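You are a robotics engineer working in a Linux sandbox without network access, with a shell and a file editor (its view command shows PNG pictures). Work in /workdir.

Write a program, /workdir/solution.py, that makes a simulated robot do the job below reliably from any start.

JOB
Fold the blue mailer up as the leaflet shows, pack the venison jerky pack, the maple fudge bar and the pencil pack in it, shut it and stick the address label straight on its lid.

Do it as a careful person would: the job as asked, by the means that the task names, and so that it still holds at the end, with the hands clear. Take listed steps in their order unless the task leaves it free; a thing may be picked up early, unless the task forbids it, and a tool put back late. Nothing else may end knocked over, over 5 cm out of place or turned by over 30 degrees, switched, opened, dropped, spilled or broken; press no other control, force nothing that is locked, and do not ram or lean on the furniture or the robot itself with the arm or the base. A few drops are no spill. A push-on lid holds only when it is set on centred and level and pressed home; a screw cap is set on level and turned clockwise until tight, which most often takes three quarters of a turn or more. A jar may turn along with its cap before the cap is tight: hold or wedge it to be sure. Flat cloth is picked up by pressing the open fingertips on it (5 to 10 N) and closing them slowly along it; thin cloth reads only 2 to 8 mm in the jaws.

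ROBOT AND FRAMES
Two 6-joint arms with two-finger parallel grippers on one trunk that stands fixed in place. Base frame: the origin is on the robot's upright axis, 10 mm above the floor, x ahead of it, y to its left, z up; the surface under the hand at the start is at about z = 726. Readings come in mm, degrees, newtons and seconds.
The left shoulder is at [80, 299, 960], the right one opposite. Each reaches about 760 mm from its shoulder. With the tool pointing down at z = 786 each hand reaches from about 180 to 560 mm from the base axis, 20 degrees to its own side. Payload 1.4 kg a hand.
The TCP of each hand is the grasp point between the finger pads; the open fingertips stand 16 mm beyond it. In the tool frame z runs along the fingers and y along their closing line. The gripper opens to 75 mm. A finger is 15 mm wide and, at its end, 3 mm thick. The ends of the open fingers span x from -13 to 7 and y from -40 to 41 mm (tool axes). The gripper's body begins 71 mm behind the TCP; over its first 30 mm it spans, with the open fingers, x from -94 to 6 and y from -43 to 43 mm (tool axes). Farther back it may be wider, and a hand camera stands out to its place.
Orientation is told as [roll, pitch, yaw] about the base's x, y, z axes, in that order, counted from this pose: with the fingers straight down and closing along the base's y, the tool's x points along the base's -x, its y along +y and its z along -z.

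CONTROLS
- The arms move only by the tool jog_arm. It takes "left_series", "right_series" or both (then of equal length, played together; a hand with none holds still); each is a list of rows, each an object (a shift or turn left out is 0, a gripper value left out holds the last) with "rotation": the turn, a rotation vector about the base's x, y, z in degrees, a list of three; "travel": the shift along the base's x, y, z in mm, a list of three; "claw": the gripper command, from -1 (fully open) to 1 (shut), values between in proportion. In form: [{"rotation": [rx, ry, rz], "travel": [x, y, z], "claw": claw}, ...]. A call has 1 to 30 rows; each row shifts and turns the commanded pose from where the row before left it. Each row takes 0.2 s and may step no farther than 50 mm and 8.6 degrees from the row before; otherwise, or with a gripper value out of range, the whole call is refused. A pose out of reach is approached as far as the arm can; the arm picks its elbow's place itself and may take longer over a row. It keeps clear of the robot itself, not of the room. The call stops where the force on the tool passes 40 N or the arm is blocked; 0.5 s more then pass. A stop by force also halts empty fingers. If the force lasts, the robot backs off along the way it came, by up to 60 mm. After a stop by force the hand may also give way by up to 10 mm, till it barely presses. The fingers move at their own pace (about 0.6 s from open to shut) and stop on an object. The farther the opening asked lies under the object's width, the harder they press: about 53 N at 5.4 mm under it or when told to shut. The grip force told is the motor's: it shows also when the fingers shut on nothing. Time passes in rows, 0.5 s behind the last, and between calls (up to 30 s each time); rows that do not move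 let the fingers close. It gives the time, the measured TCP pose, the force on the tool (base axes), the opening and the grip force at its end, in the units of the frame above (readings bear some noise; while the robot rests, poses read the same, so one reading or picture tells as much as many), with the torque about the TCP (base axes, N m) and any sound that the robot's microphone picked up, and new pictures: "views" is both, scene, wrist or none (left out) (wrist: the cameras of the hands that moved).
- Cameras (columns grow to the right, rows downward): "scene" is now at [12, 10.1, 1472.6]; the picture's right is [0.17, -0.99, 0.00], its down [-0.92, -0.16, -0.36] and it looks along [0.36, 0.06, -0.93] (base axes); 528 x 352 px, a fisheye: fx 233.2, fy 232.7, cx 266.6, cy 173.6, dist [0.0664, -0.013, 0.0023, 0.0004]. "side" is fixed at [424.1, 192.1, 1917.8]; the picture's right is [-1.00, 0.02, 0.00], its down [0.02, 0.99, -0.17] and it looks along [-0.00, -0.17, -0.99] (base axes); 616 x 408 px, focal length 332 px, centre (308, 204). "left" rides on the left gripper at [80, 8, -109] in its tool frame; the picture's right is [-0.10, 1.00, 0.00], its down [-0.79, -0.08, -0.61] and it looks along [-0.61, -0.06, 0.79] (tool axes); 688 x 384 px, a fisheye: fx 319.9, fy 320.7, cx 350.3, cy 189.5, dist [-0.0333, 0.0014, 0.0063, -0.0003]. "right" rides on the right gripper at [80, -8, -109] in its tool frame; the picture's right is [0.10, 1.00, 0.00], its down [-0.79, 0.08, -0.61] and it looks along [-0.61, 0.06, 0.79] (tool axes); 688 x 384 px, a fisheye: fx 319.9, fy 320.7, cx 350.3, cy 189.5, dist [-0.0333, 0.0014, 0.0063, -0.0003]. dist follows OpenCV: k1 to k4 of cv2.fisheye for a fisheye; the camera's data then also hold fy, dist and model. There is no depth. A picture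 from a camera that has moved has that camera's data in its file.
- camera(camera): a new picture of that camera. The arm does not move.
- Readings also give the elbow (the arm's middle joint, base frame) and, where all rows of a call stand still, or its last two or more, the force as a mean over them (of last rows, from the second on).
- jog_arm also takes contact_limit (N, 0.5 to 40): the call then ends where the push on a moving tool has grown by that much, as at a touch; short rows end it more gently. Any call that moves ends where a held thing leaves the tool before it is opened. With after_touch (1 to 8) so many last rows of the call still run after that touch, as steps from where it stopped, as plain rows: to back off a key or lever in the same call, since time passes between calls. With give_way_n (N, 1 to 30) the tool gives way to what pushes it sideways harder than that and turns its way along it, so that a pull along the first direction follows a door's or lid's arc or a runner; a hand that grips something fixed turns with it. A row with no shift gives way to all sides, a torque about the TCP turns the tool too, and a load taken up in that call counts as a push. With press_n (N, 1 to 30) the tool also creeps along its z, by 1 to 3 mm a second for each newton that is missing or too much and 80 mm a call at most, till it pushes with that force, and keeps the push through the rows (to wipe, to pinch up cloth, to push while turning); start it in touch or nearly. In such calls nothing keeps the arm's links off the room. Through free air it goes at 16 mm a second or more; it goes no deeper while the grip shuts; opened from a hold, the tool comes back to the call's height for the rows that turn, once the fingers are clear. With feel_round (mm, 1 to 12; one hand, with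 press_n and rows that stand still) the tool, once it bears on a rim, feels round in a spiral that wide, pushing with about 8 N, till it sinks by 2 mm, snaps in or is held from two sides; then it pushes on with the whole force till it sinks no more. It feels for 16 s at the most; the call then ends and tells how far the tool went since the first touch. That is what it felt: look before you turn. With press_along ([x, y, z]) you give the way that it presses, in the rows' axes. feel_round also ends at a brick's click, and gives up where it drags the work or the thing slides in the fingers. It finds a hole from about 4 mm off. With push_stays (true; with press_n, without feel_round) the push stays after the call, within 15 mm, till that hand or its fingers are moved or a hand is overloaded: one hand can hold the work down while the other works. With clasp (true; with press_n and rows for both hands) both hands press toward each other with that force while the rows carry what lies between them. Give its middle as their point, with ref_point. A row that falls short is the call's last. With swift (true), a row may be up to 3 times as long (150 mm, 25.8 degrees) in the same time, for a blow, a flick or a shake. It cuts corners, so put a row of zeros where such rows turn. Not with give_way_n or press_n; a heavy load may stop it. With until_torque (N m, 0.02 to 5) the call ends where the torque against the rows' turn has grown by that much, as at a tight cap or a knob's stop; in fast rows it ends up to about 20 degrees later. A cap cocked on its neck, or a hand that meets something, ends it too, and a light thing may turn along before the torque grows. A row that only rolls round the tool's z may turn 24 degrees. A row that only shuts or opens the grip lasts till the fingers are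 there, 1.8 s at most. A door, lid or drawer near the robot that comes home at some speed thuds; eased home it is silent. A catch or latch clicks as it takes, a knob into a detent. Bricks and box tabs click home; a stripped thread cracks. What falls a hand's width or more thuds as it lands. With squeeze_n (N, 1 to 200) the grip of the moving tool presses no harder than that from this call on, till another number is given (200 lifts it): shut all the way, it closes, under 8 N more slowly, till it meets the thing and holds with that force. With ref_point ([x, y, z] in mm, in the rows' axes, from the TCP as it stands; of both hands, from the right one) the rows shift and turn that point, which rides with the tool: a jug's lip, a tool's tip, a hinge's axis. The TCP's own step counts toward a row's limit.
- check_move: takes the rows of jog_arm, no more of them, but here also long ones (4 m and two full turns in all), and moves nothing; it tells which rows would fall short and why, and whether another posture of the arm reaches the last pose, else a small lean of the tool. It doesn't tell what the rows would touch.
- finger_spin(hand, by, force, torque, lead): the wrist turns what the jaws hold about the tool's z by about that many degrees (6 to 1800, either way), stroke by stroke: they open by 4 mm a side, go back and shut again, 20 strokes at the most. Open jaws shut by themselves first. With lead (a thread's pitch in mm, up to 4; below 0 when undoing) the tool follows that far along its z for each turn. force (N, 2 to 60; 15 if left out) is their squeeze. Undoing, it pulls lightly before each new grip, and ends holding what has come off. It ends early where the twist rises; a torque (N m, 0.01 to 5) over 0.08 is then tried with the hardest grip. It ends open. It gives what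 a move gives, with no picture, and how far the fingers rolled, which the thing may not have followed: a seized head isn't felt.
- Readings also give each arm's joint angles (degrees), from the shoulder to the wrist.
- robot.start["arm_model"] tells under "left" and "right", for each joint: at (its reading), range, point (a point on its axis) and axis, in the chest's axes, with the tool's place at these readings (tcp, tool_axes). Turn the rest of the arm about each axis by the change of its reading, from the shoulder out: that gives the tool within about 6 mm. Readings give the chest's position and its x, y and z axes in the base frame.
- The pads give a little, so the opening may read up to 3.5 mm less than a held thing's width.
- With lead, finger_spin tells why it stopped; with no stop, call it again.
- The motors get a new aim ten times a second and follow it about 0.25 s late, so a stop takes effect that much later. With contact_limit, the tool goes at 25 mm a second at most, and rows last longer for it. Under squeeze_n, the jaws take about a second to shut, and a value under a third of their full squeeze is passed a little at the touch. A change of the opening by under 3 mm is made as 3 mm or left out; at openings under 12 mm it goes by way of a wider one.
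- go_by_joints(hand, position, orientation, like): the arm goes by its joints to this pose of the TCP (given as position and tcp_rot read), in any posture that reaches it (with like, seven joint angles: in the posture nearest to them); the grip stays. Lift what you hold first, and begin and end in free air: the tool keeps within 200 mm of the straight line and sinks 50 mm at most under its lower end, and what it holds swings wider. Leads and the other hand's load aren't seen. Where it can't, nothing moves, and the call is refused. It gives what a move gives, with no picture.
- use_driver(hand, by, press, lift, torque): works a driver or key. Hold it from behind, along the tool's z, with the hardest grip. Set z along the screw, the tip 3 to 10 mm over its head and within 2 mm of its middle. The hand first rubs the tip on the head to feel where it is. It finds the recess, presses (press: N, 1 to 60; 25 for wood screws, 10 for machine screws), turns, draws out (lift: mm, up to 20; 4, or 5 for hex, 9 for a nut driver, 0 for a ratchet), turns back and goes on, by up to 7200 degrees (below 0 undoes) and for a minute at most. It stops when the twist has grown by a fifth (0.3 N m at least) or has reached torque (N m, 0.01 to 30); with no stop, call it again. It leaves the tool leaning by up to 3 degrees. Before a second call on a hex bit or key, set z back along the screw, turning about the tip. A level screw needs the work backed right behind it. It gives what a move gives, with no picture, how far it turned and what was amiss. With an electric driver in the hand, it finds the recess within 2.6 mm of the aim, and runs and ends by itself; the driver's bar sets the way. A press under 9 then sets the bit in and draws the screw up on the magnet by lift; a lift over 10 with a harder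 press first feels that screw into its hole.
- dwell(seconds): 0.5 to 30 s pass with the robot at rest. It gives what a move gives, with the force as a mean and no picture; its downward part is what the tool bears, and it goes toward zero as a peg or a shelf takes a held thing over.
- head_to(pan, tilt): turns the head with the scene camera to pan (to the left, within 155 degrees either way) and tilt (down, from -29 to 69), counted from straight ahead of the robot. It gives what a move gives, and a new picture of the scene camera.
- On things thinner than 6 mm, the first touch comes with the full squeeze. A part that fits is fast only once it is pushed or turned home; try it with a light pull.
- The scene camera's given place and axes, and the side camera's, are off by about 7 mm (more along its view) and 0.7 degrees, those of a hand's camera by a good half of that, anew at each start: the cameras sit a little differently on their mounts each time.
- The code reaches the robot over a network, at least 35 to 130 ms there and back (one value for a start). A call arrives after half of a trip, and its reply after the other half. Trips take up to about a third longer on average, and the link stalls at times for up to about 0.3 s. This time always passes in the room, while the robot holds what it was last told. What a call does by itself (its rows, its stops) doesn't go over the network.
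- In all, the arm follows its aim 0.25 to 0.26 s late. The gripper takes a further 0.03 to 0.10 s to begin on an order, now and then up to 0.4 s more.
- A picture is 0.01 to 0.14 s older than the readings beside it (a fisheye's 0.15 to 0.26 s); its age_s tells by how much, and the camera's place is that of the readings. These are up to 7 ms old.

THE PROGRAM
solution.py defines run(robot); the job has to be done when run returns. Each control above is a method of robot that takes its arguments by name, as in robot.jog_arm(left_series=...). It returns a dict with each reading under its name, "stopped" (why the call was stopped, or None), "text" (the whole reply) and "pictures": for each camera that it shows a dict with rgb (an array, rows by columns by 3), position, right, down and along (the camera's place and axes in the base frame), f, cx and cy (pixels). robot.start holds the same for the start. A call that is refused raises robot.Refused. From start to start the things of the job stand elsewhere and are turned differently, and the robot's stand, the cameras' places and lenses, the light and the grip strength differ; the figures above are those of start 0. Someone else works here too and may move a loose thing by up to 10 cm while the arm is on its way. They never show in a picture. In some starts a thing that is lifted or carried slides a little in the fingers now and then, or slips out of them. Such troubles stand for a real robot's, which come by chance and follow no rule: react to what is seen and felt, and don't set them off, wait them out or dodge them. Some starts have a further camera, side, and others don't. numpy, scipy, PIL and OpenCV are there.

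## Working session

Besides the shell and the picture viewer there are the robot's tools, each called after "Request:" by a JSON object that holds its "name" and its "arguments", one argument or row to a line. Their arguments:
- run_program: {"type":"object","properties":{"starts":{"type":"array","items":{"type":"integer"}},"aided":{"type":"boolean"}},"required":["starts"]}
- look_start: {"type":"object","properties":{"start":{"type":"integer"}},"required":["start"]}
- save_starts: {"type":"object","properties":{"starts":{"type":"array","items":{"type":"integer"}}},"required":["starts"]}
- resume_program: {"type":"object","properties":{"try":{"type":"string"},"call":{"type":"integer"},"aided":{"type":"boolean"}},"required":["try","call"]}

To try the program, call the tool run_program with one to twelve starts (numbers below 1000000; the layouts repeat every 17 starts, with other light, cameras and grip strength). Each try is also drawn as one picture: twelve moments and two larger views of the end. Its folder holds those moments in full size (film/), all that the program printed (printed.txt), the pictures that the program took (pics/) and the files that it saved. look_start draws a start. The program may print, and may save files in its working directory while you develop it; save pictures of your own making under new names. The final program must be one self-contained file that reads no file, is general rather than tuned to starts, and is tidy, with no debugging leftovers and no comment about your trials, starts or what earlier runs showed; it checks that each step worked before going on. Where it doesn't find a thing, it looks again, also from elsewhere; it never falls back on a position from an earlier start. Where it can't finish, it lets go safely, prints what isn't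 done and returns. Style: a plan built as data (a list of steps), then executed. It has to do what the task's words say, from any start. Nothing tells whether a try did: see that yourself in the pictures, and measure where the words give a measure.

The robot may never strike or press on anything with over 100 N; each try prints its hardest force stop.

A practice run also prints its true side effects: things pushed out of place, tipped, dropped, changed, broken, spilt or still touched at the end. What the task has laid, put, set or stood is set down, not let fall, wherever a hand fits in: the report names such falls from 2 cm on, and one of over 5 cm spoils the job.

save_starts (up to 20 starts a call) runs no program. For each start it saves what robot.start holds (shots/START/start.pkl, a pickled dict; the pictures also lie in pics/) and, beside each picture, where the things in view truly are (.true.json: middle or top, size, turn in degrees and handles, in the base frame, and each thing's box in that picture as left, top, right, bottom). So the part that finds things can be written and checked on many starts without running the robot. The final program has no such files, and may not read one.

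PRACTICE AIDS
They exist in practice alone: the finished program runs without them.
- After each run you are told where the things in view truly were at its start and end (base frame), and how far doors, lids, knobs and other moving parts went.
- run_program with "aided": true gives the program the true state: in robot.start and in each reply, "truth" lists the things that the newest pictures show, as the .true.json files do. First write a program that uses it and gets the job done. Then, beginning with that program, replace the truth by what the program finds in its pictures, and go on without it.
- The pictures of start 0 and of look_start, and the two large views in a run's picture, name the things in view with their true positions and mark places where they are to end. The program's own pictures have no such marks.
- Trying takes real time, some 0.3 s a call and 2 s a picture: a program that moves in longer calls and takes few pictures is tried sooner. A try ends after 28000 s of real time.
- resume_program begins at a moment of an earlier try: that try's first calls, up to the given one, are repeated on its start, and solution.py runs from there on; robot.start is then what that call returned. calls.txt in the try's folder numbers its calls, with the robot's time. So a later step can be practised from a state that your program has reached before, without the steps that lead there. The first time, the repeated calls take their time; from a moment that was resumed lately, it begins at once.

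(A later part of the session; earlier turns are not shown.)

```bash
cd /workdir && cat src/z_dev.py && cat st.py && cat lg.sh && cat sm.py
```

```text
# ================================================================ development wrapper
import pickle, base64, zlib, time, traceback
np.set_printoptions(precision=1, suppress=True, linewidth=220)
TN = {'front': 'front wall', 'back': 'back wall', 'lid': 'lid', 'tuck': 'tuck flap', 'front ear': 'front ear', 'back ear': 'back ear', 'wing': 'lid wing', 'outer': 'outer wall', 'ridge': 'wall top', 'inner': 'inner wall'}
def tname(p): return 'blue mailer ' + (TN[p] if isinstance(p, str) else NAME[p[1]] + ' ' + TN[p[0]])
def short(n): return ''.join(w[0] for w in n.split()[2:])
def log(*a):
    with open('log.txt', 'a') as f: _print(*a, file=f)
_print = print
def print(*a):
    log('!!', *a); SAID.append(a)
    if SAID[-4:].count(a) > 3 and 'tries' in DEV: raise Halt
SAID = []
class Halt(BaseException): pass
_Job = Job
class Job(_Job):
    n = 0; t = 0; T = {}; cur = None
    def call(self, control, **k):
        r = super().call(control, **k); self.n += 1; self.t = r.get('t', self.t); out = []
        for t in r.get('truth') or []:
            old = self.T.get(t['name'], {})
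            if 'now' in t:
                if abs(t['now'] - old.get('now', 0)) > 1.5: out.append('%s=%.0f' % (short(t['name']), t['now']))
            elif 'tilt' in t and old and any(t[k] != old[k] for k in ('centre', 'yaw', 'tilt')): out.insert(0, '%s%s y%.0f t%s' % (t['name'][:4], [int(x) for x in t['centre']], t['yaw'], t['tilt']))
            self.T[t['name']] = t
        if r.get('stopped') or 'out of reach' in r['text']: out.append(str([l[:160] for l in r['text'].split('\n') if 'stopped' in l or 'reach' in l][:2])); open('text%03d.txt' % self.n, 'w').write(r['text'] + repr(k))
        if r.get('heard'): out.append('heard ' + str(r['heard']))
        if out: log('     ', self.n, ' '.join(out))
        return r
    def move(self, *steps, frame=None, **k):
        F = frame or self.belief.frame
        try: return super().move(*steps, frame=frame, **k)
        finally:
            for s in sorted({a.side for st in steps for a in ([st] if isinstance(st, Aim) else st)}):
                a = self.arms[s]; w = forward(s, self.belief.from_reading(s, a.wanted.reading, a.wanted.push)); p = self.place_of(s, F)
                log('  ', self.n, 't%.0f' % self.t, NAME[s][0], p, 'err', p - F.to_local(w.tcp + w.rot @ a.wanted.point), 'F', a.force @ F.axes, 'g', a.opening)
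            if self.cur in DEV.get('film', ()):
                for s in DEV.get('cams', SIDES): self.picture(s)
    def play(self, rows, **k):
        rows = list(rows); cur = {s: a.wanted for s, a in self.arms.items()}; m = 99
        for row in rows:
            cur.update(row); A, B = [arm_balls(forward(s, cur[s].reading), hand_balls(round(cur[s].jaws))) for s in SIDES]
            m = min(m, (cdist(A[:, :3], B[:, :3]) - B[:, 3] - A[:, 3:]).min())
        if m < 18: log('   arms %.0f' % m)
        return super().play(rows, **k)
    def picture(self, side):
        v = super().picture(side)
        if 'fake' not in self.robot.start:
            pickle.dump(dict(side=side, picture=v.picture, reading=v.reading, push=v.push, cast=self.casts[side], balls=np.vstack([self.balls(LEFT), self.balls(RIGHT)]), mean=self.belief.mean.copy(), mounts=self.belief.mounts, T=dict(self.T), step=self.cur), open('p%03d_%s.pkl' % (self.n, NAME[side][0]), 'wb'))
        return v
    def report(self, tag):
        B = self.belief; t = self.T.get('blue mailer'); f = np.r_[B.frame.origin, B.frame.yaw]
        log('  ', self.n, tag, f, 'err', f - [*t['centre'], t['yaw']] + [0, 0, 1, 0] if t else '', ' '.join('%s %.0f/%.0f' % (short(tname(p)), B.angle(p), self.T.get(tname(p), {}).get('now', np.nan)) for p in PARTS[1:] if abs(B.angle(p) - self.T.get(tname(p), {}).get('now', 0)) > 3), 'fit %.2f' % FIT[0])
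    def peek(self, *a):
        try: super().peek(*a)
        finally: self.report('peek')
    def inspect(self, *a):
        try: super().inspect(*a)
        finally: self.report('inspect %.2f' % self.belief.agreement(self.views or []))
    def spot(self, thing, view):
        f = super().spot(thing, view); t = self.T.get(thing.name)
        log('  ', self.n, 'spot', thing.name[:5], NAME[view.side][0], f and (np.r_[f.origin[:2] - t['centre'][:2], wrap(f.yaw - t['yaw'], 180)] if t else np.r_[f.origin, f.yaw])); return f
    def settle(self, side):
        if 'travel' in [f.name for f in traceback.extract_stack()]: log('!! settle', NAME[side], self.n, self.arms[side].lag)
        super().settle(side)
    def shift(self, goal):
        log('   drag to', goal.origin, round(goal.yaw)); super().shift(goal)
    def haul(self, aims, acts):
        bp = self.better_place
        def f(n, e):
            g = bp(n, e); F = g or self.belief.frame
            if g: log('   drag to', g.origin, '%.0fH' % g.yaw)
            log('   spare %.0f' % n[0].spare(F, self), 'lying %.0f' % self.clutter.distance(card_points(*panel_poses(F, self.belief.mean[88:]))).min()); del self.better_place; return g
        self.better_place = f; super().haul(aims, acts)
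    def make_room(self, coming):
        super().make_room(coming); log('   spare %.0f' % Needs(coming[0]).spare(self.belief.frame, self), 'lying %.0f' % self.clutter.distance(card_points(*self.belief.poses())).min())
    def perform(self, plan):
        left = super().perform(plan); T = self.T
        if T:
            F = Frame(T['blue mailer']['centre'], T['blue mailer']['yaw'])
            log('!! END t%.0f clicks %d' % (self.t, self.clicks), *['%s%s y%.0f t%s' % (n.name[:3], np.int32(F.to_local(np.array(T[n.name]['centre']))).tolist(), wrap(T[n.name]['yaw'] - F.yaw, 180), T[n.name]['tilt']) for n in [*PACKS, LABEL]], *['%s=%.0f' % (short(n), t['now']) for n, t in T.items() if 'now' in t and abs(t['now'] - 90) > 4])
        return left
    def attempt(self, step, later):
        self.cur = PLAN.index(step)
        S = {k: v for k, v in vars(self).items() if k not in ('robot', 'views', 'arms', 'belief', 'places', 'facts', 'taken')}; S['facts'] = [getattr(f, 'name', f) for f in self.facts]
        S['clutter'] = np.int16(self.clutter.heights); S['T'] = dict(self.T)
        pickle.dump((S, vars(self.belief), {s: {**vars(a), 'wanted': tuple(a.wanted)} for s, a in self.arms.items()}, {k.name: (f.origin, f.yaw) for k, f in self.places.items()}), open('state_%02d_%03d.pkl' % (self.cur, self.n), 'wb'))
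        log('== %d %s  call %d t%.0f' % (self.cur, step.name, self.n, self.t))
        if self.cur >= DEV.get('stop', 99): raise Halt
        TRIES[self.cur] = TRIES.get(self.cur, 0) + 1
        if TRIES[self.cur] > DEV.get('tries', 19) + 2 * ('pack' in step.name): raise Halt
        super().attempt(step, later)
FIT = [0]; TRIES = {}
_update = Belief.update
def _upd(self, *a):
    FIT[0] = _update(self, *a); return FIT[0]
Belief.update = _upd
def restore(job, state):
    S, B, A, P = state; vars(job).update(S); vars(job.belief).update(B); job.clutter = Clutter(job.clutter, job.belief.table)
    for s in SIDES: vars(job.arms[s]).update(A[s]); job.arms[s].wanted = Row(*A[s]['wanted'])
    N = {t.name: t for t in [*PACKS, LABEL]}; job.places = {N[k]: Frame(*f) for k, f in P.items()}; job.facts = {N.get(f, f) for f in job.facts}; job.taken = None; job.clicks = DEV.get('clicks', job.clicks)
_run = run
def run(robot):
    try:
        if 'state' not in DEV: return _run(robot)
        job = Job.__new__(Job); job.robot = robot; job.belief = Belief(None); job.arms = {s: Arm.__new__(Arm) for s in SIDES}; job.views = type('V', (list,), {'__bool__': lambda s: True})(); job.earlier = None
        restore(job, pickle.loads(zlib.decompress(base64.b64decode(DEV['state']))))
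        job.earlier = job.belief.mean.copy()
        if 'experiment' in globals(): return experiment(job)
        for step in job.perform(PLAN[DEV.get('at', job.cur):]): print('Not done:', step.name)
    except Halt: log('!! halt')
    except Exception: log(traceback.format_exc()); _print("CRASHED, see log.txt")
"""offline job from a saved state"""
import runpy,glob,pickle,numpy as np,os
G={}; exec(compile(open('/workdir/solution.py').read(),'/workdir/solution.py','exec'),G); G['log']=print; G['print']=print; globals().update({k:v for k,v in G.items() if k[:2]!='__'})
def load(run,step,i=0):
    f=sorted(glob.glob(f'/workdir/runs/{run.replace("_","_start")}/state_{step:02d}_*.pkl'))[i]
    J=G['_Job']; job=J.__new__(J); job.belief=Belief(None); job.arms={s:Arm.__new__(Arm) for s in SIDES}; job.views=None
    restore(job,pickle.load(open(f,'rb')))
    def play(rows,**k):
        for row in rows:
            for s,r in row.items(): a=job.arms[s]; a.wanted=r; a.reading=r.reading; a.pose=forward(s,r.reading)[:2]; a.opening=r.jaws; job.trace.append((s,r.reading,a.pose[0]))
    job.play=play; job.trace=[]; job.peek=job.sight=job.holds=lambda *a:None
    return job
def why(job,acts,frame=None):
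    n=Needs(acts); F=frame or job.belief.frame; b=placed(n.balls,F.origin,F.axes); d=job.clutter.distance(b[:,:3])-b[:,3]; i=d.argmin()
    print(' frame',F.origin,round(F.yaw),'ball',n.balls[i],b[i,:3],round(d[i]))
    for s,(t,r) in n.poses.items():
        q,m=inverse(s,F.to_base(t),F.axes@r); i=m.argmin(); print('  ',s,'margin',round(m[i]),q[i],t[i])
def dry(k,step,i=0):
    os.system(f'rm -f /workdir/runs/dry_start0; ln -s /tmp/dry/{k} /workdir/runs/dry_start0'); j=load('dry_0',step,i); os.remove('/workdir/runs/dry_start0'); return j
#!/bin/bash
# lg.sh RUN_N first_step last_step [brief]
f=runs/${1/_/_start}/log.txt
awk -v a=$2 -v b=$3 '/^==/{on=($2>=a && $2<=b)} on' $f | sed -E 's/ +/ /g; s/\[ /[/g; s/\. /.0 /g; s/ \]/]/g; s/approached as far as the arm can: //' | { if [ -n "$4" ]; then grep -v ' err \[.*F \['; else cat; fi; } | grep -v -E '\[-?2[67][0-9]\.[0-9] -[23][0-9.]* 1[89]' | cut -c1-160
"""sm.py RUN : one-paragraph summary per start"""
import sys,glob,re
for d in sorted(glob.glob('/workdir/runs/%s_start*'%sys.argv[1])):
    out=[]
    for l in open(d+'/log.txt'):
        w=l.split()
        if not w: continue
        if w[0]=='==': out.append(w[1])
        elif w[0]=='drag': out.append('d')
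        elif w[0]=='!!':
            if 'Not done' not in l: out.append('<'+l.split(': ',1)[-1].replace('!! ','').strip()[:150 if 'END' in l else 75]+'>')
        elif w[0]=='spare' and float(w[1])<4: out.append('(sp%s)'%w[1])
        elif w[0]=='arms' and float(w[1])<0: out.append('(arms%s)'%w[1])
        elif 'heard' in l: out.append('['+l.split('heard ')[1].strip().replace('click','c')+']')
        elif len(w)>2 and w[1]=='inspect' and float(w[2])<0.88: out.append('(i%s)'%w[2][1:])
        elif 'out of reach' in l: out.append('(reach)')
        elif 'Error' in l: out.append(l.strip())
    print(d.split('_start')[1]+':',' '.join(out))
```

```bash
cd /workdir && ls runs/077_start2 | head -30; ./lg.sh 076_2 9 11 | tail -45; cat runs/076_start2/text*.txt | cut -c1-700 | head -30
```

```text
calls.txt
film
film.png
log.txt
out.pkl
printed.txt
solution.py
 254 blue[415, 84, 877] y-126 t26 lwt=52
 255 blue[350, 4, 910] y-134 t9 rbe=-34 lwt=47 rlw=-46 fw=86
!! settle right 255 [21.6 -59.6 -11.6]
 256 blue[350, 1, 913] y-134 t8
 260 blue[351, 12, 919] y-134 t9 liw=126 rbe=-36 lwt=51 rlw=-51 ['stopped in row 2 (left hand): the force on the tool passed its limit at 59 N (the readings are
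 260 t509 l [-122.7 29.6 207.1] err [0.0 0.0 0.] F [-4.5 1.6 -4.4] g 15.6
 260 t509 r [82.7 -54.0 226.2] err [0.0 0.0 0.] F [2.7 -5.1 0.2] g 2.3
 260 inspect 1.00 [386.5 -47.2 728.0 -87.3] err [35.5 -59.2 -190.0 46.7] fw 92/86 llw 1/-3 lwt 90/51 liw 90/126 rbe 80/-36 rlw 1/-51 fit 0.94
!! fold the back wall and the left wall: stopped in row 2 (left hand): the force on the tool passed its limit at 59 N (the readings are from after the stop); th
 261 blue[351, 11, 903] y-128 t10 liw=118 lwt=47 rbe=-8 rlw=-33
 261 t510 l [-119.9 28.4 206.1] err [1.3 -6.9 -1.0] F [0.9 2.1 -0.5] g 30.0
 261 t510 r [97.2 -57.4 213.8] err [17.1 0.4 -12.4] F [-0.2 -0.8 1.0] g 16.4
 262 blue[294, 86, 895] y-150 t23 liw=123 lwt=57 rlw=-27 bw=81 l=-40
!! settle left 262 [-20.1 2.9 -4.6]
 263 blue[292, 86, 894] y-149 t24
 264 blue[263, 116, 900] y-166 t27 l=-19
!! settle right 264 [-1.1 17.3 14.1]
 269 blue[261, 220, 901] y-166 t27
 269 inspect 1.00 [330.3 -75.9 728.0 -19.7] err [69.3 -295.9 -172.0 146.3] fw 76/86 bw 76/81 l -0/-19 low 104/90 lwt 90/58 liw 90/121 rbe 80/-8 rlw 1/-27 fit 0.
!! fold the back wall and the left wall: the mailer does not look as it should
 270 blue[266, 224, 894] y-164 t38 liw=110 lwt=53
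 270 t529 l [-78.0 291.0 190.] err [-2.0 0.9 0.0] F [-1.2 0.2 -1.3] g 22.2
 270 t529 r [105.6 -218.8 191.1] err [-0.5 -0.5 1.1] F [-2.4 -1.0 -1.7] g 0.0
 271 blue[225, 93, 898] y-166 t39 liw=123 lwt=56
 272 blue[225, 93, 899] y-166 t39
 276 blue[223, 199, 899] y-166 t38
 276 inspect 1.00 [224.1 -51.5 728.0 -123.7] err [1.1 -250.5 -170.0 42.3] bw 102/81 l 2/-20 lfe 78/90 lbe 85/90 low 79/90 lwt 0/57 liw 0/122 rfe 79/82 rbe 82/-8
!! fold the back wall and the left wall: the mailer does not look as it should
 277 blue[228, 202, 892] y-166 t40 liw=110 lwt=52
 277 t544 l [-258.8 -58.4 187.9] err [-1.1 -2.1 -2.1] F [0.7 -0.7 -2.5] g 22.2
 277 t544 r [192.3 244.2 190.7] err [0.5 1.2 0.7] F [0.2 -3.4 -0.1] g 0.0
 278 blue[223, 120, 898] y-166 t40 liw=123 lwt=56
 283 blue[225, 225, 898] y-166 t40
 283 inspect 1.00 [272.5 4.5 728.0 -71.4] err [47.5 -220.5 -169.0 94.6] bw 134/81 l 1/-20 lfe 78/90 lbe 85/90 low 54/90 lwt 0/57 liw 0/123 rfe 79/82 rbe 82/-8 r
!! fold the back wall and the left wall: the mailer does not look as it should
 284 blue[229, 228, 893] y-166 t43 liw=109 lwt=51
 284 t560 l [-189.0 114.8 189.0] err [-1.3 1.7 -1.0] F [0.5 -0.5 -0.5] g 22.2
 284 t560 r [324.5 -59.8 191.0] err [0.2 -1.1 1.0] F [-1.6 -2.7 -1.4] g 0.0
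 285 blue[223, 178, 894] y-166 t43 liw=123 lwt=56
 286 blue[223, 178, 894] y-166 t42
 290 blue[232, 256, 896] y-159 t38
 290 t565 l [-259.5 -22.9 191.2] err [10.5 7.1 1.2] F [4.1 3.5 -1.4] g 8.2
 290 inspect 1.00 [264.1 19.7 728.0 -79.1] err [32.1 -236.3 -167.0 79.9] bw 143/81 l 1/-21 lfe 78/90 low 57/90 lwt 0/57 liw 0/122 rfe 79/82 rbe 82/-8 rlw 1/-27 
!! fold the back wall and the left wall: the mailer does not look as it should
!! halt
t: 489.7
left_position: [375.5, 20.9, 769.8]
left_tcp_rot: [-3.0, -34.6, 5.6]
left_ft_force: [0.3, -1.1, 1.6]
left_ft_torque: [0.05, -0.02, -0.02]
left_grip_width: 16.0
left_finger_force: 0.5
left_joint angles: [47.1, 34.3, 0.0, 115.0, 5.6, 114.8, 46.1]
left_elbow: [175.0, 177.1, 1177.9]
left hand out of reach, approached as far as the arm can: row 1 (row 1: the arm can't take that pose from this posture; short by 0.0 mm and 8.0 degrees)
right_position: [417.2, -145.6, 772.0]
right_tcp_rot: [-2.0, -40.0, 4.0]
right_ft_force: [-1.4, -0.2, 12.0]
right_ft_torque: [0.0, -0.21, 0.0]
right_grip_width: 2.0
right_finger_force: 58.1
right_joint angles: [28.7, 26.6, 0.0, 133.2, -16.4, 107.5, 19.6]
right_elbow: [181.0, -234.2, 1195.8]
left joints allow a turn about the tool's z of: [170.0, -70.0]
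chest position: [-0.1, -0.0, 960.0]
chest axes: [[1.0, 0.0, 0.0002], [0.0, 1.0, 0.0], [-0.0002, 0.0, 1.0]]
head pan, tilt: [0.1, 65.9]{'left_series': [{'travel': [-2.3426593998010503e-08, -2.094261901675054e-07, 1.5350451576523483e-08], 'rotation': [-3.893240161170013e-08, 2.824983383612009e-08, 1.2150144991015837e-08], 'claw': 0.5733333333333333}, {'travel': [-2.3426537154591642e-08, -2.094258917395564e-07, 1.5349996829172596e-08], 'rotation': [-3.893233554346128e-08, 2.8249841142276843e-08, 1.2150161737965851e-08]}, {'travel': [0.0, 0.0, 0.0], 'rotation': [-4.180513274414269e-16, 3.5336168026887324e-15, 3.320188246351364e-16]}, {'travel': [0.0, 0.0, 0.0], 'rotation': [-4.180513274414269e-16, 3.5336168026887324e-15, 3.320188246351364e-16]}, {'travel': [0.0, 0.0, 0.0], 'rotation': [-4.18051327441
left_position: [380.2, 19.5, 773.5]
left_tcp_rot: [-8.6, -38.7, 9.8]
left_ft_force: [-1.7, 2.5, 10.1]
left_ft_torque: [0.0, 0.41, -0.05]
left_grip_width: 16.0
left_finger_force: 0.3
left_joint angles: [47.1, 32.4, 0.0, 120.3, -3.6, 115.9, 46.6]
left_elbow: [170.1, 182.0, 1182.9]
```

```bash
cd /workdir && sed -n 1,175p src/a_geom.py
```

```text
"""Fold the blue mailer, pack it, shut it and stick the address label on its lid.

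Lengths are in mm, angles in degrees, forces in N.  Work on the mailer is written
in its own frame: u to the right, v toward the lid, z up from the table.
"""
import itertools
import re
from collections import namedtuple
from contextlib import suppress
from functools import lru_cache, partial

import cv2
import numpy as np
from scipy.ndimage import distance_transform_edt, map_coordinates
from scipy.optimize import least_squares, minimize
from scipy.spatial import cKDTree
from scipy.spatial.distance import cdist
from scipy.spatial.transform import Rotation

LEFT, HEAD, RIGHT = -1, 0, 1
SIDES = (LEFT, RIGHT)
NAME = {LEFT: "left", HEAD: "scene", RIGHT: "right"}
RAD = np.pi / 180


class Trouble(Exception):
    """A step did not have the effect that it should."""


# ---------------------------------------------------------------- geometry

def rot_x(a):
    c, s = np.cos(a * RAD), np.sin(a * RAD)
    return np.array([[1, 0, 0], [0, c, -s], [0, s, c]])


def rot_y(a):
    c, s = np.cos(a * RAD), np.sin(a * RAD)
    return np.array([[c, 0, s], [0, 1, 0], [-s, 0, c]])


def rot_z(a):
    c, s = np.cos(a * RAD), np.sin(a * RAD)
    return np.array([[c, -s, 0], [s, c, 0], [0, 0, 1]])


def from_rotvec(vector):
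    return cv2.Rodrigues(np.asarray(vector, float) * RAD)[0]


def to_rotvec(matrix):
    return Rotation.from_matrix(matrix).as_rotvec(degrees=True)


def norm(vectors):
    return np.linalg.norm(vectors, axis=-1)


def unit(vectors):
    return vectors / (norm(vectors)[..., None] + 1e-9)


def wrap(angle, period=360):
    return (angle + period / 2) % period - period / 2


def lattice(low, high, pitch):
    """Points that fill a box, its faces included."""
    return np.array(list(itertools.product(
        *[np.linspace(a, b, int(np.ceil((b - a) / pitch)) + 1) for a, b in zip(low, high)])))


def climb(merit, start, steps, tolerance):
    """The nearby point at which the merit is highest."""
    simplex = np.vstack([start, start + np.diag(steps)])
    options = {"initial_simplex": simplex, "xatol": tolerance, "fatol": np.inf, "maxfev": 150}
    return minimize(lambda point: -merit(point), start, method="Nelder-Mead", options=options).x


def turns(axes, points):
    """Twists (6 x n) of turning by one degree about each axis through its point."""
    axes = np.atleast_2d(axes)
    return RAD * np.hstack([axes, np.cross(points, axes)]).T


def shifts(axes):
    """Twists (6 x n) of shifting by one mm along each axis."""
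    return np.hstack([np.zeros_like(axes), axes]).T


class Frame:
    """An upright frame: its origin in the base frame and its turn about z."""

    def __init__(self, origin, yaw):
        self.origin, self.yaw, self.axes = np.array(origin, float), yaw, rot_z(yaw)

    def to_base(self, points):
        return self.origin + np.asarray(points, float) @ self.axes.T

    def to_local(self, points):
        return (points - self.origin) @ self.axes


# ---------------------------------------------------------------- the arms

TOOL_DOWN = np.diag([-1.0, 1, -1])
TIP = np.array([0, 0, 16.0])
CORNER = np.array([6, 0, 16.0])  # of the fingertips, on the camera's side
PALM = np.array([6, 0, -68.0])
WRIST = np.array([-44, 0, -166.3])
WRIST_LINK = (-44, 0, -240, 35)  # roughly, as a ball in the tool frame
JOINT_RANGE = np.array([[-148, 173], [-88, 118], [20, 175], [-88, 88], [2, 178], [-118, 118]])
MID_POSTURE = np.array([0, 20, 100, 60, 90, 0.0])
SERVO_LAG = np.array([0.08, 0.18, 0.2, 0.28, 0.32, 0.3])
SERVO_STIFFNESS = np.array([380, 380, 380, 21, 20, 18.0])  # N m / rad
LINK_MASS = np.array([1.4, 1.0, 0.47, 0.4, 0.7])
PLATE = np.array([[-200, -420, 840], [165, 420, 895]])  # corners of the plate that bears the arms
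Posture = namedtuple("Posture", "tcp rot points axes motor")


def shoulder(side):
    return np.array([60.0, -300 * side, 960])


def forward(side, q):
    trunk = rot_z(side * q[0])
    upper = trunk @ rot_y(q[1])
    fore = upper @ rot_y(q[2] - 90)
    wrist = fore @ rot_y(q[3] - 90)
    hand = wrist @ rot_x(side * (90 - q[4]))
    rot = hand @ rot_z(-side * q[5]) @ TOOL_DOWN
    points = np.cumsum([shoulder(side), 20 * trunk[:, 0], 264 * upper[:, 2],
                        fore @ [245, 0, 60], -74 * wrist[:, 2], np.zeros(3)], axis=0)
    axes = np.array([side * trunk[:, 2], *[trunk[:, 1]] * 3, -side * wrist[:, 0], -side * hand[:, 2]])
    return Posture(points[5] - rot @ WRIST, rot, points, axes, points[5] + 72 * wrist[:, 0])


def joint_margin(q):
    """By about how many mm of the hand's way the joints stay off their ends."""
    return 2 * np.minimum(q - JOINT_RANGE[:, 0], JOINT_RANGE[:, 1] - q).min(-1)


def inverse(side, tcp, rot):
    """Joint angles for a tool pose (or many), and by about how many mm it stays within reach."""
    x, y, z = (tcp + rot @ WRIST - shoulder(side)).T
    azimuth = np.arctan2(y, x)
    along_x, along_y, upward = np.moveaxis(rot @ TOOL_DOWN, (-2, -1), (0, 1))
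    ahead = np.cos(azimuth) * along_x + np.sin(azimuth) * along_y
    aside = np.cos(azimuth) * along_y - np.sin(azimuth) * along_x
    pitch = np.arctan2(ahead[2], upward[2])
    out, up = np.hypot(x, y) - 20 + 74 * np.sin(pitch), z + 74 * np.cos(pitch)
    upper, fore = 264, np.hypot(245, 60)
    bend = np.arccos(np.clip((out ** 2 + up ** 2 - upper ** 2 - fore ** 2) / (2 * upper * fore), -1, 1))
    lift = np.arctan2(out, up) - np.arctan2(fore * np.sin(bend), upper + fore * np.cos(bend))
    elbow = bend + np.arctan2(60, 245)
    q = np.array([side * azimuth, lift, elbow, pitch - lift - elbow + np.pi,
                  np.arccos(-side * np.clip(aside[2], -1, 1)), -side * np.arctan2(aside[0], aside[1])]).T / RAD
    return q, np.minimum(joint_margin(q), upper + fore - 1 - np.hypot(out, up))


def jacobian(posture):
    """Shift and turn of the tool per degree of each joint."""
    return np.vstack([RAD * np.cross(posture.axes, posture.tcp - posture.points).T, posture.axes.T])


def push_torques(posture, point, force):
    return np.cross(posture.axes, point - posture.points) @ force / 1000


def joint_loads(posture, force):
    """Torques on the joints from the arm's weight and from pushing with the fingertips."""
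    p = posture.points
    centres = np.vstack([(p[1:4] + p[2:5]) / 2, p[5] + np.outer([35, 85], posture.rot[:, 2])])
    loads = -push_torques(posture, posture.tcp, force)
    for j in range(1, 6):
```

```bash
cd /workdir && for r in 076_2 076_15 076_6 075_3; do echo "--- $r"; ./lg.sh $r 9 9 | awk '/liw=/{c++} c>0' | grep -v ' r \[' | tail -n +6 | head -12; done; cat runs/077_start2/log.txt | cut -c1-200 | head -20
```

```text
--- 076_2
 240 liw=15 lwt=22 lfe=90
 240 t469 l [-72.1 -2.3 119.5] err [-0.1 1.7 -0.0] F [-4.5 -2.3 1.5] g 0.0
 241 blue[390, -46, 731] y-87 t0 lwt=35 lbe=90
 241 t475 l [-92.4 -1.8 93.9] err [1.3 2.2 1.4] F [-3.5 -2.9 2.1] g 74.9
 242 lwt=65
 242 t477 l [-79.5 -2.0 70.5] err [0.8 2.0 1.3] F [-2.1 -1.3 2.0] g 74.9
 243 rbe=90 llw=-3
 244 blue[390, -47, 731] y-87 t0 liw=94 lwt=67
 244 t481 l [-80.4 -0.9 16.2] err [3.6 3.1 1.2] F [-2.2 -1.0 2.7] g 31.6
 245 blue[391, -47, 732] y-87 t0 liw=113
 245 t484 l [-91.2 -1.5 16.3] err [4.8 2.5 2.3] F [-7.6 -1.5 5.3] g 8.6
 246 blue[391, -47, 731] y-87 t0 liw=111 lwt=69
--- 076_15
 224 liw=17 lwt=21 low=90 lfe=90
 224 t428 l [-70.0 -2.0 119.5] err [2.0 2.0 -0.] F [-2.1 -2.8 1.5] g 0.0
 225 lwt=33 liw=19 lbe=90
 225 t434 l [-92.2 -2.5 92.4] err [1.5 1.5 -0.2] F [-2.7 -1.3 2.6] g 75.0
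 226 lwt=63
 226 t435 l [-78.9 -2.6 68.7] err [1.3 1.4 -0.5] F [-2.3 -1.3 3.5] g 75.0
 227 blue[401, -47, 743] y-94 t0 rbe=88 llw=-2
 228 blue[401, -48, 743] y-94 t0 liw=91 lwt=71
 228 t439 l [-80.5 -0.2 15.8] err [3.5 3.8 0.8] F [-1.8 -0.5 2.4] g 31.6
 229 blue[401, -49, 743] y-94 t0 liw=108
 229 t442 l [-90.6 -2.5 14.2] err [5.4 1.5 0.2] F [-5.3 -4.1 3.6] g 9.0
 230 blue[400, -49, 743] y-94 t0 liw=98 lwt=82 heard click, click
--- 076_6
 316 liw=10 lwt=20 low=90 lfe=90
 316 t584 l [-75.0 -2.5 120.4] err [-3.0 1.5 0.8] F [-2.1 -3.4 2.6] g 0.0
 317 blue[397, -133, 736] y-112 t0 lwt=34 liw=13 lbe=90
 317 t590 l [-93.7 -3.3 94.0] err [0.0 0.7 1.4] F [-1.9 -2.3 1.5] g 74.9
 318 lwt=62
 318 t592 l [-79.4 -3.4 71.0] err [0.8 0.6 1.7] F [-0.2 -0.9 3.2] g 74.9
 319 blue[397, -134, 736] y-113 t0 rbe=90 llw=-2
 320 blue[397, -134, 736] y-114 t0 liw=86 lwt=74
 320 t596 l [-81.3 -0.3 17.9] err [2.7 3.7 2.9] F [-0.2 -0.2 1.7] g 31.4
 321 blue[396, -135, 736] y-113 t0 liw=109 lwt=71
 321 t599 l [-90.7 -1.1 17.1] err [5.3 2.9 3.1] F [-4.8 -4.6 3.3] g 8.6
 322 blue[396, -134, 736] y-114 t0 liw=94 lwt=86 heard click, click
--- 075_3
start [369.3, 26.2, 760.1] [-1.4, -33.3, 4.5] [-2.1, 0.9, 28.2] 9.8 []
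chk0 None None None None ['every row is in reach']
jog0 [369.3, 26.2, 760.1] [-1.4, -33.3, 4.5] [-1.0, 0.0, 27.5] 9.8 []
jogtiny [369.3, 26.2, 760.1] [-1.4, -33.3, 4.5] [-1.0, -0.3, 27.5] 9.8 []
open [375.6, 21.0, 769.8] [-3.0, -34.6, 5.7] [-0.5, -0.2, 0.1] 16.0 ["left hand out of reach, approached as far as the arm can: row 1 (row 1: the arm can't take that pose from this posture; short by 0
unpush [378.9, 22.2, 773.3] [-10.3, -39.6, 11.2] [-1.3, -3.0, 20.5] 15.6 []
wait [378.9, 22.1, 773.6] [-10.4, -39.7, 11.3] [-1.8, -2.2, 22.4] 15.6 []
up [372.7, 69.9, 901.1] [-7.9, -38.4, 8.9] [-0.7, -0.3, -2.4] 74.5 []
up [373.0, 69.3, 902.3] [-8.0, -38.5, 9.0] [1.4, -0.5, -1.3] 74.5 []
gbj [420.8, 149.7, 950.7] [0.0, -10.5, 0.0] [-3.9, 1.5, -1.9] 74.5 []
shut [419.9, 150.6, 949.3] [0.0, -10.0, 0.1] [-0.4, 0.3, -0.9] 0.0 []awk: fatal: cannot open file `runs/075_start3/log.txt' for reading: No such file or directory
```

```bash
cd /workdir && for r in 076_2 076_15 076_6; do echo "--- $r"; ./lg.sh $r 9 11 | grep -v ' r \[' | grep -A4 -E 'heard|^ 246 blue' | head -6;  ./lg.sh $r 11 11 | grep -v ' l \[' | grep -A4 -E 'heard' | head -6; done; grep -h -B1 -A1 heard runs/07[1-6]_start*/log.txt | grep -E 'heard|F \[' | sed -E 's/ +/ /g' | awk '/heard/{h=$0; getline; print $NF}' | sort | uniq -c | sort -k2 -n | tr '\n' ';'
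```

```text
--- 076_2
 246 blue[391, -47, 731] y-87 t0 liw=111 lwt=69
 246 t487 l [-88.0 -48.3 80.1] err [5.2 2.8 1.5] F [-1.0 -1.8 27.9] g 9.8
 247 liw=109 lwt=67 ["left hand out of reach, row 1 (row 1: the arm can't take that pose from this posture; short by 0.0 mm and 8.0 degrees)"]
 248 blue[394, -49, 732] y-87 t1 liw=103 lwt=71 ['stopped in row 1 (left hand): the force on the tool passed its limit at 56 N (the readings are from after the 
 248 t491 l [-88.5 -46.3 82.6] err [0.0 0.0 0.] F [-2.6 -1.6 10.1] g 16.0
--- 076_15
 230 blue[400, -49, 743] y-94 t0 liw=98 lwt=82 heard click, click
 230 t446 l [-88.6 -48.4 78.4] err [4.5 2.8 -0.1] F [2.0 0.6 27.6] g 10.0
 231 liw=86 lwt=93
 231 t448 l [-89.6 -49.1 79.8] err [3.5 2.1 1.2] F [1.1 0.1 6.3] g 15.9
 232 blue[400, -48, 743] y-94 t0
--
 254 riw=88 rwt=93 heard click, click
 254 t501 r [90.7 -44.9 77.9] err [-2.4 6.3 -0.7] F [-2.2 -3.8 25.7] g 9.8
 255 t504 r [91.3 -46.0 79.1] err [-1.8 5.2 0.5] F [-0.7 -1.3 2.2] g 15.7
 256 t506 r [97.0 -3.3 110.2] err [2.0 0.7 0.2] F [0.6 -0.2 -2.5] g 29.7
 263 inspect 0.93 [397.0 -45.6 739.0 -93.8] err [-3.0 0.4 -3.0 0.2] liw 90/87 riw 90/87 fit 0.92
--- 076_6
 322 blue[396, -134, 736] y-114 t0 liw=94 lwt=86 heard click, click
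 322 t602 l [-89.5 -45.0 81.6] err [3.6 6.2 3.0] F [1.0 -1.0 26.6] g 9.6
 323 liw=86 lwt=93
 323 t604 l [-91.6 -49.8 79.1] err [1.5 1.3 0.5] F [3.6 5.5 -2.7] g 15.8
 324 t607 l [-96.1 -4.6 110.1] err [-1.1 -0.6 0.1] F [2.7 4.6 -0.2] g 29.7
--
 358 riw=87 rwt=93 heard click, click
 358 t685 r [87.8 -45.2 78.8] err [-5.3 6.0 0.2] F [-2.7 0.5 27.7] g 9.9
 359 t687 r [86.9 -45.2 80.4] err [-6.2 6.0 1.8] F [-0.0 -2.3 6.0] g 15.5
 360 t689 r [93.8 -2.9 109.2] err [-1.2 1.1 -0.8] F [-0.7 -0.2 -3.1] g 29.7
 367 inspect 0.93 [415.8 -101.2 731.8 -99.2] err [-1.2 1.8 -3.2 -0.2] riw 90/87 fit 0.92
      1 9.4;      3 9.6;      3 9.8;      4 9.9;      1 10.0;      1 13.6;      2 13.7;      1 13.9;      1 15.9;
```

```bash
cd /workdir && grep -h "out of reach" runs/0[67]*_start*/text*.txt | cut -c1-330 | sed 's/hand out of reach, approached as far as the arm can//' | awk 'NR%2==0' | head -14; grep -h "stopped" runs/0[67]*_start*/text*.txt | cut -c1-330 | sed -E 's/[0-9]+/N/g' | sort | uniq -c | sort -rn | head -6
```

```text
right : row 1 (row 1: joint 4 at its end (1 is at the shoulder); short by 7.0 mm and 1.0 degrees)
right : row 1 (row 1: joint 4 at its end (1 is at the shoulder); short by 3.0 mm and 1.0 degrees)
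left : row 23 (row 23: the arm can't take that pose from this posture; short by 26.0 mm and 3.0 degrees)
left : row 1 (row 1: the arm would meet the robot's body; short by 43.0 mm and 8.0 degrees)
left : row 1 (row 1: the arm would meet the robot's body; short by 44.0 mm and 8.0 degrees)
right : row 9 (row 9: joint 6 at its end (1 is at the shoulder); short by 10.0 mm and 3.0 degrees)
right : row 1 (row 1: joint 6 at its end (1 is at the shoulder); short by 4.0 mm and 2.0 degrees)
left : row 1 (row 1: the arm would meet the robot's body; short by 43.0 mm and 8.0 degrees)
left : row 1 (row 1: the arm would meet the robot's body; short by 43.0 mm and 8.0 degrees)
      1 stopped in row N (left hand): the force on the tool passed its limit at N N (the readings are from after the stop); the commanded pose is now the measured one{'left_series': [{'travel': [-N.N, N.N, -N.N], 'rotation': [N.N, N.N, N.N]}, {'t
      1 stopped in row N (left hand): the force on the tool passed its limit at N N (the readings are from after the stop); the commanded pose is now the measured one{'left_series': [{'travel': [-N.N, N.N, -N.N], 'rotation': [N.N, N.N, -N.N]}
      1 stopped in row N (left hand): the force on the tool passed its limit at N N (the readings are from after the stop); the commanded pose is now the measured one{'left_series': [{'travel': [-N.N, N.N, -N.N], 'rotation': [N.N, N.N, -N.N], 'claw': 
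```

```bash
cd /workdir && sed -n 175,309p src/a_geom.py
```

```text
    for j in range(1, 6):
        lever = LINK_MASS[j - 1:] @ (centres[j - 1:] - p[j])
        loads[j] += 9.81e-3 * (lever[0] * posture.axes[j, 1] - lever[1] * posture.axes[j, 0])
    return loads


@lru_cache(None)
def hand_balls(opening):
    """Balls (x, y, z, radius) in the tool frame that together cover the hand."""
    balls = [(82, 0, -125, 24), (45, 0, -125, 14), (20, 0, -125, 14), (-44, 0, -135, 44), (-44, 0, -175, 50)]
    for y in SIDES:
        for rise in (5, 18, 32, 47, 62, 77):
            half = np.interp(rise, [0, 16, 41, 86], [1, 2, 5.5, 12.5])
            balls += [(x, y * (opening / 2 + half), 16 - rise, 7 + half / 2)
                      for x in np.linspace(-1, -rise, 1 + rise // 15)]
        balls += [(x, y * reach, -90, 20) for x in (-12, -44, -76) for reach in (15, max(28, opening / 2 + 4))]
    return np.array(balls)


def placed(balls, origin, axes):
    return np.c_[origin + balls[:, :3] @ axes.T, balls[:, 3]]


def arm_balls(posture, hand):
    p = posture.points
    links = np.vstack([np.linspace(p[j], p[j + 1], 7) for j in (1, 2, 3)])[2:]
    return np.vstack([placed(hand, posture.tcp, posture.rot), np.c_[links, np.full(len(links), 52)], [*posture.motor, 35]])


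def gap(balls, others):
    return (cdist(balls[:, :3], others[:, :3]) - others[:, 3] - balls[:, 3:]).min()


def hold_rot(turn=0.0, front=0.0, right=0.0):
    """Tool axes in a work frame: the camera looks from the front at no turn, and
    the wrist leans to the front and to the right by the given angles."""
    return rot_x(front) @ rot_y(right) @ rot_z(turn + 90) @ TOOL_DOWN


# ---------------------------------------------------------------- the mailer

CARD = 2.4
Panel = namedtuple("Panel", "parent pivot axis outline cut")


def mailer_panels():
    """The blank's panels.  An outline runs anticlockwise; 'c' marks its cut edges."""
    def across(*half):
        return [*half, *[(-u, v) for u, v in reversed(half)]]

    middle = {
        "base": (None, (0, 0), (0, 0), across((98.2, -59), (98.2, 59)), "...."),
        "front": ("base", (0, -59), (-1, 0), across((96, -131.5), (96, -59)), "...c"),
        "back": ("base", (0, 59), (1, 0), across((96, 59), (96, 132)), "...."),
        "lid": ("back", (0, 132), (1, 0), across((88, 132), (88, 246.5)), "...."),
        "tuck": ("lid", (0, 246.5), (1, 0), across((82.3, 246.5), (82.3, 291), (77.5, 305), (63, 311.7)), "ccccccc."),
    }
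    paired = {
        "front ear": ("front", 95, [(95, -129.4), (124, -128.3), (150, -114), (150, -60.4), (95, -60.4)], "cccc."),
        "back ear": ("back", 95, [(95, 60.4), (150, 60.4), (150, 114), (124, 128.3), (95, 129.4)], "cccc."),
        "wing": ("lid", 87, [(87, 134), (97, 136), (110, 141.5), (122, 149.5), (138, 166), (151, 184),
                             (151, 218), (87, 239.7)], "ccccccc."),
        "outer": ("base", 98.2, [(98.2, -60.4), (171.2, -60.4), (171.2, 60.4), (98.2, 60.4)], "c.c."),
        "ridge": ("outer", 171.2, [(171.2, -60.4), (178, -56), (178, 56), (171.2, 60.4)], "c.c."),
        "inner": ("ridge", 178, [(178, -56), (248.3, -53.5), (248.3, 53.5), (178, 56)], "ccc."),
    }
    panels = {name: Panel(parent, np.array([*pivot, 0.0]), np.array([*axis, 0.0]), np.array(outline), cut)
              for name, (parent, pivot, axis, outline, cut) in middle.items()}
    for side, (name, (parent, u, outline, cut)) in itertools.product(SIDES, paired.items()):
        if side == LEFT:
            outline, cut = [(-a, b) for a, b in reversed(outline)], cut[-2::-1] + cut[-1]
        panels[name, side] = Panel((parent, side) if parent in paired else parent, np.array([side * u, 0.0, 0]),
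                                   np.array([0.0, -side, 0]), np.array(outline), cut)
    return panels


PANELS = mailer_panels()
PARTS = list(PANELS)
COVERS = {"base": lattice([-62, -20, 0], [62, 34, 50], 130),  # where the packs and the label come to hide the blue
          "lid": lattice([-16, 142, -2], [58, 240, -2], 130)}


def edge_samples():
    """Points along all panel edges: panel number, place, outward normal, whether cut."""
    rows = []
    for number, (name, panel) in enumerate(PANELS.items()):
        for a, b, kind in zip(panel.outline, np.roll(panel.outline, -1, axis=0), panel.cut):
            length, (du, dv) = norm(b - a), unit(b - a)
            for s in np.linspace(3.5, length - 3.5, int(length / 5.5)) if length > 10 else ():
                u, v = a + s * np.array([du, dv])
                notch = name == "front" and abs(u) < 13
                tab = abs(u) > 247 and 19 < abs(v) < 45
                if not (notch or tab):
                    rows.append((number, u, v, 0, dv, -du, 0, kind == "c"))
    rows = np.array(rows)
    return rows[:, 0].astype(int), rows[:, 1:4], rows[:, 4:7], rows[:, 7] > 0


EDGE_PANEL, EDGE_POINT, EDGE_NORMAL, EDGE_CUT = edge_samples()


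def panel_poses(frame, angles):
    """For each panel the turn and shift that take the flat blank's points to the base frame."""
    rots, offsets = [frame.axes], [frame.origin + [0, 0, CARD / 2]]
    for name, angle in zip(PARTS[1:], angles):
        panel = PANELS[name]
        parent = PARTS.index(panel.parent)
        fold = from_rotvec(panel.axis * angle)
        rots.append(rots[parent] @ fold)
        offsets.append(offsets[parent] + rots[parent] @ (panel.pivot - fold @ panel.pivot))
    return np.array(rots), np.array(offsets)


def card_points(rots, offsets):
    """Points spread over all panels."""
    points = []
    for panel, rot, offset in zip(PANELS.values(), rots, offsets):
        low, high = panel.outline.min(0), panel.outline.max(0)
        points.append(offset + lattice(low, high, 14) @ rot[:, :2].T)
    return np.vstack(points)


def card_depth(eye, rays, rots, offsets):
    """How far each ray goes till it meets a panel; infinite where it meets none."""
    depth = np.full(len(rays), np.inf)
    for panel, rot, offset in zip(PANELS.values(), rots, offsets):
        start, way = (eye - offset) @ rot, rays @ rot
        along = -start[2] / (way[:, 2] + 1e-12)
        hit = start[:2] + along[:, None] * way[:, :2]
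        sides = np.roll(panel.outline, -1, axis=0) - panel.outline
        outward = sides[:, ::-1] * [1, -1]
        inside = (hit @ outward.T <= (panel.outline * outward).sum(1)).all(1) & (along > 0)
        depth = np.where(inside, np.minimum(depth, along), depth)
    return depth
```

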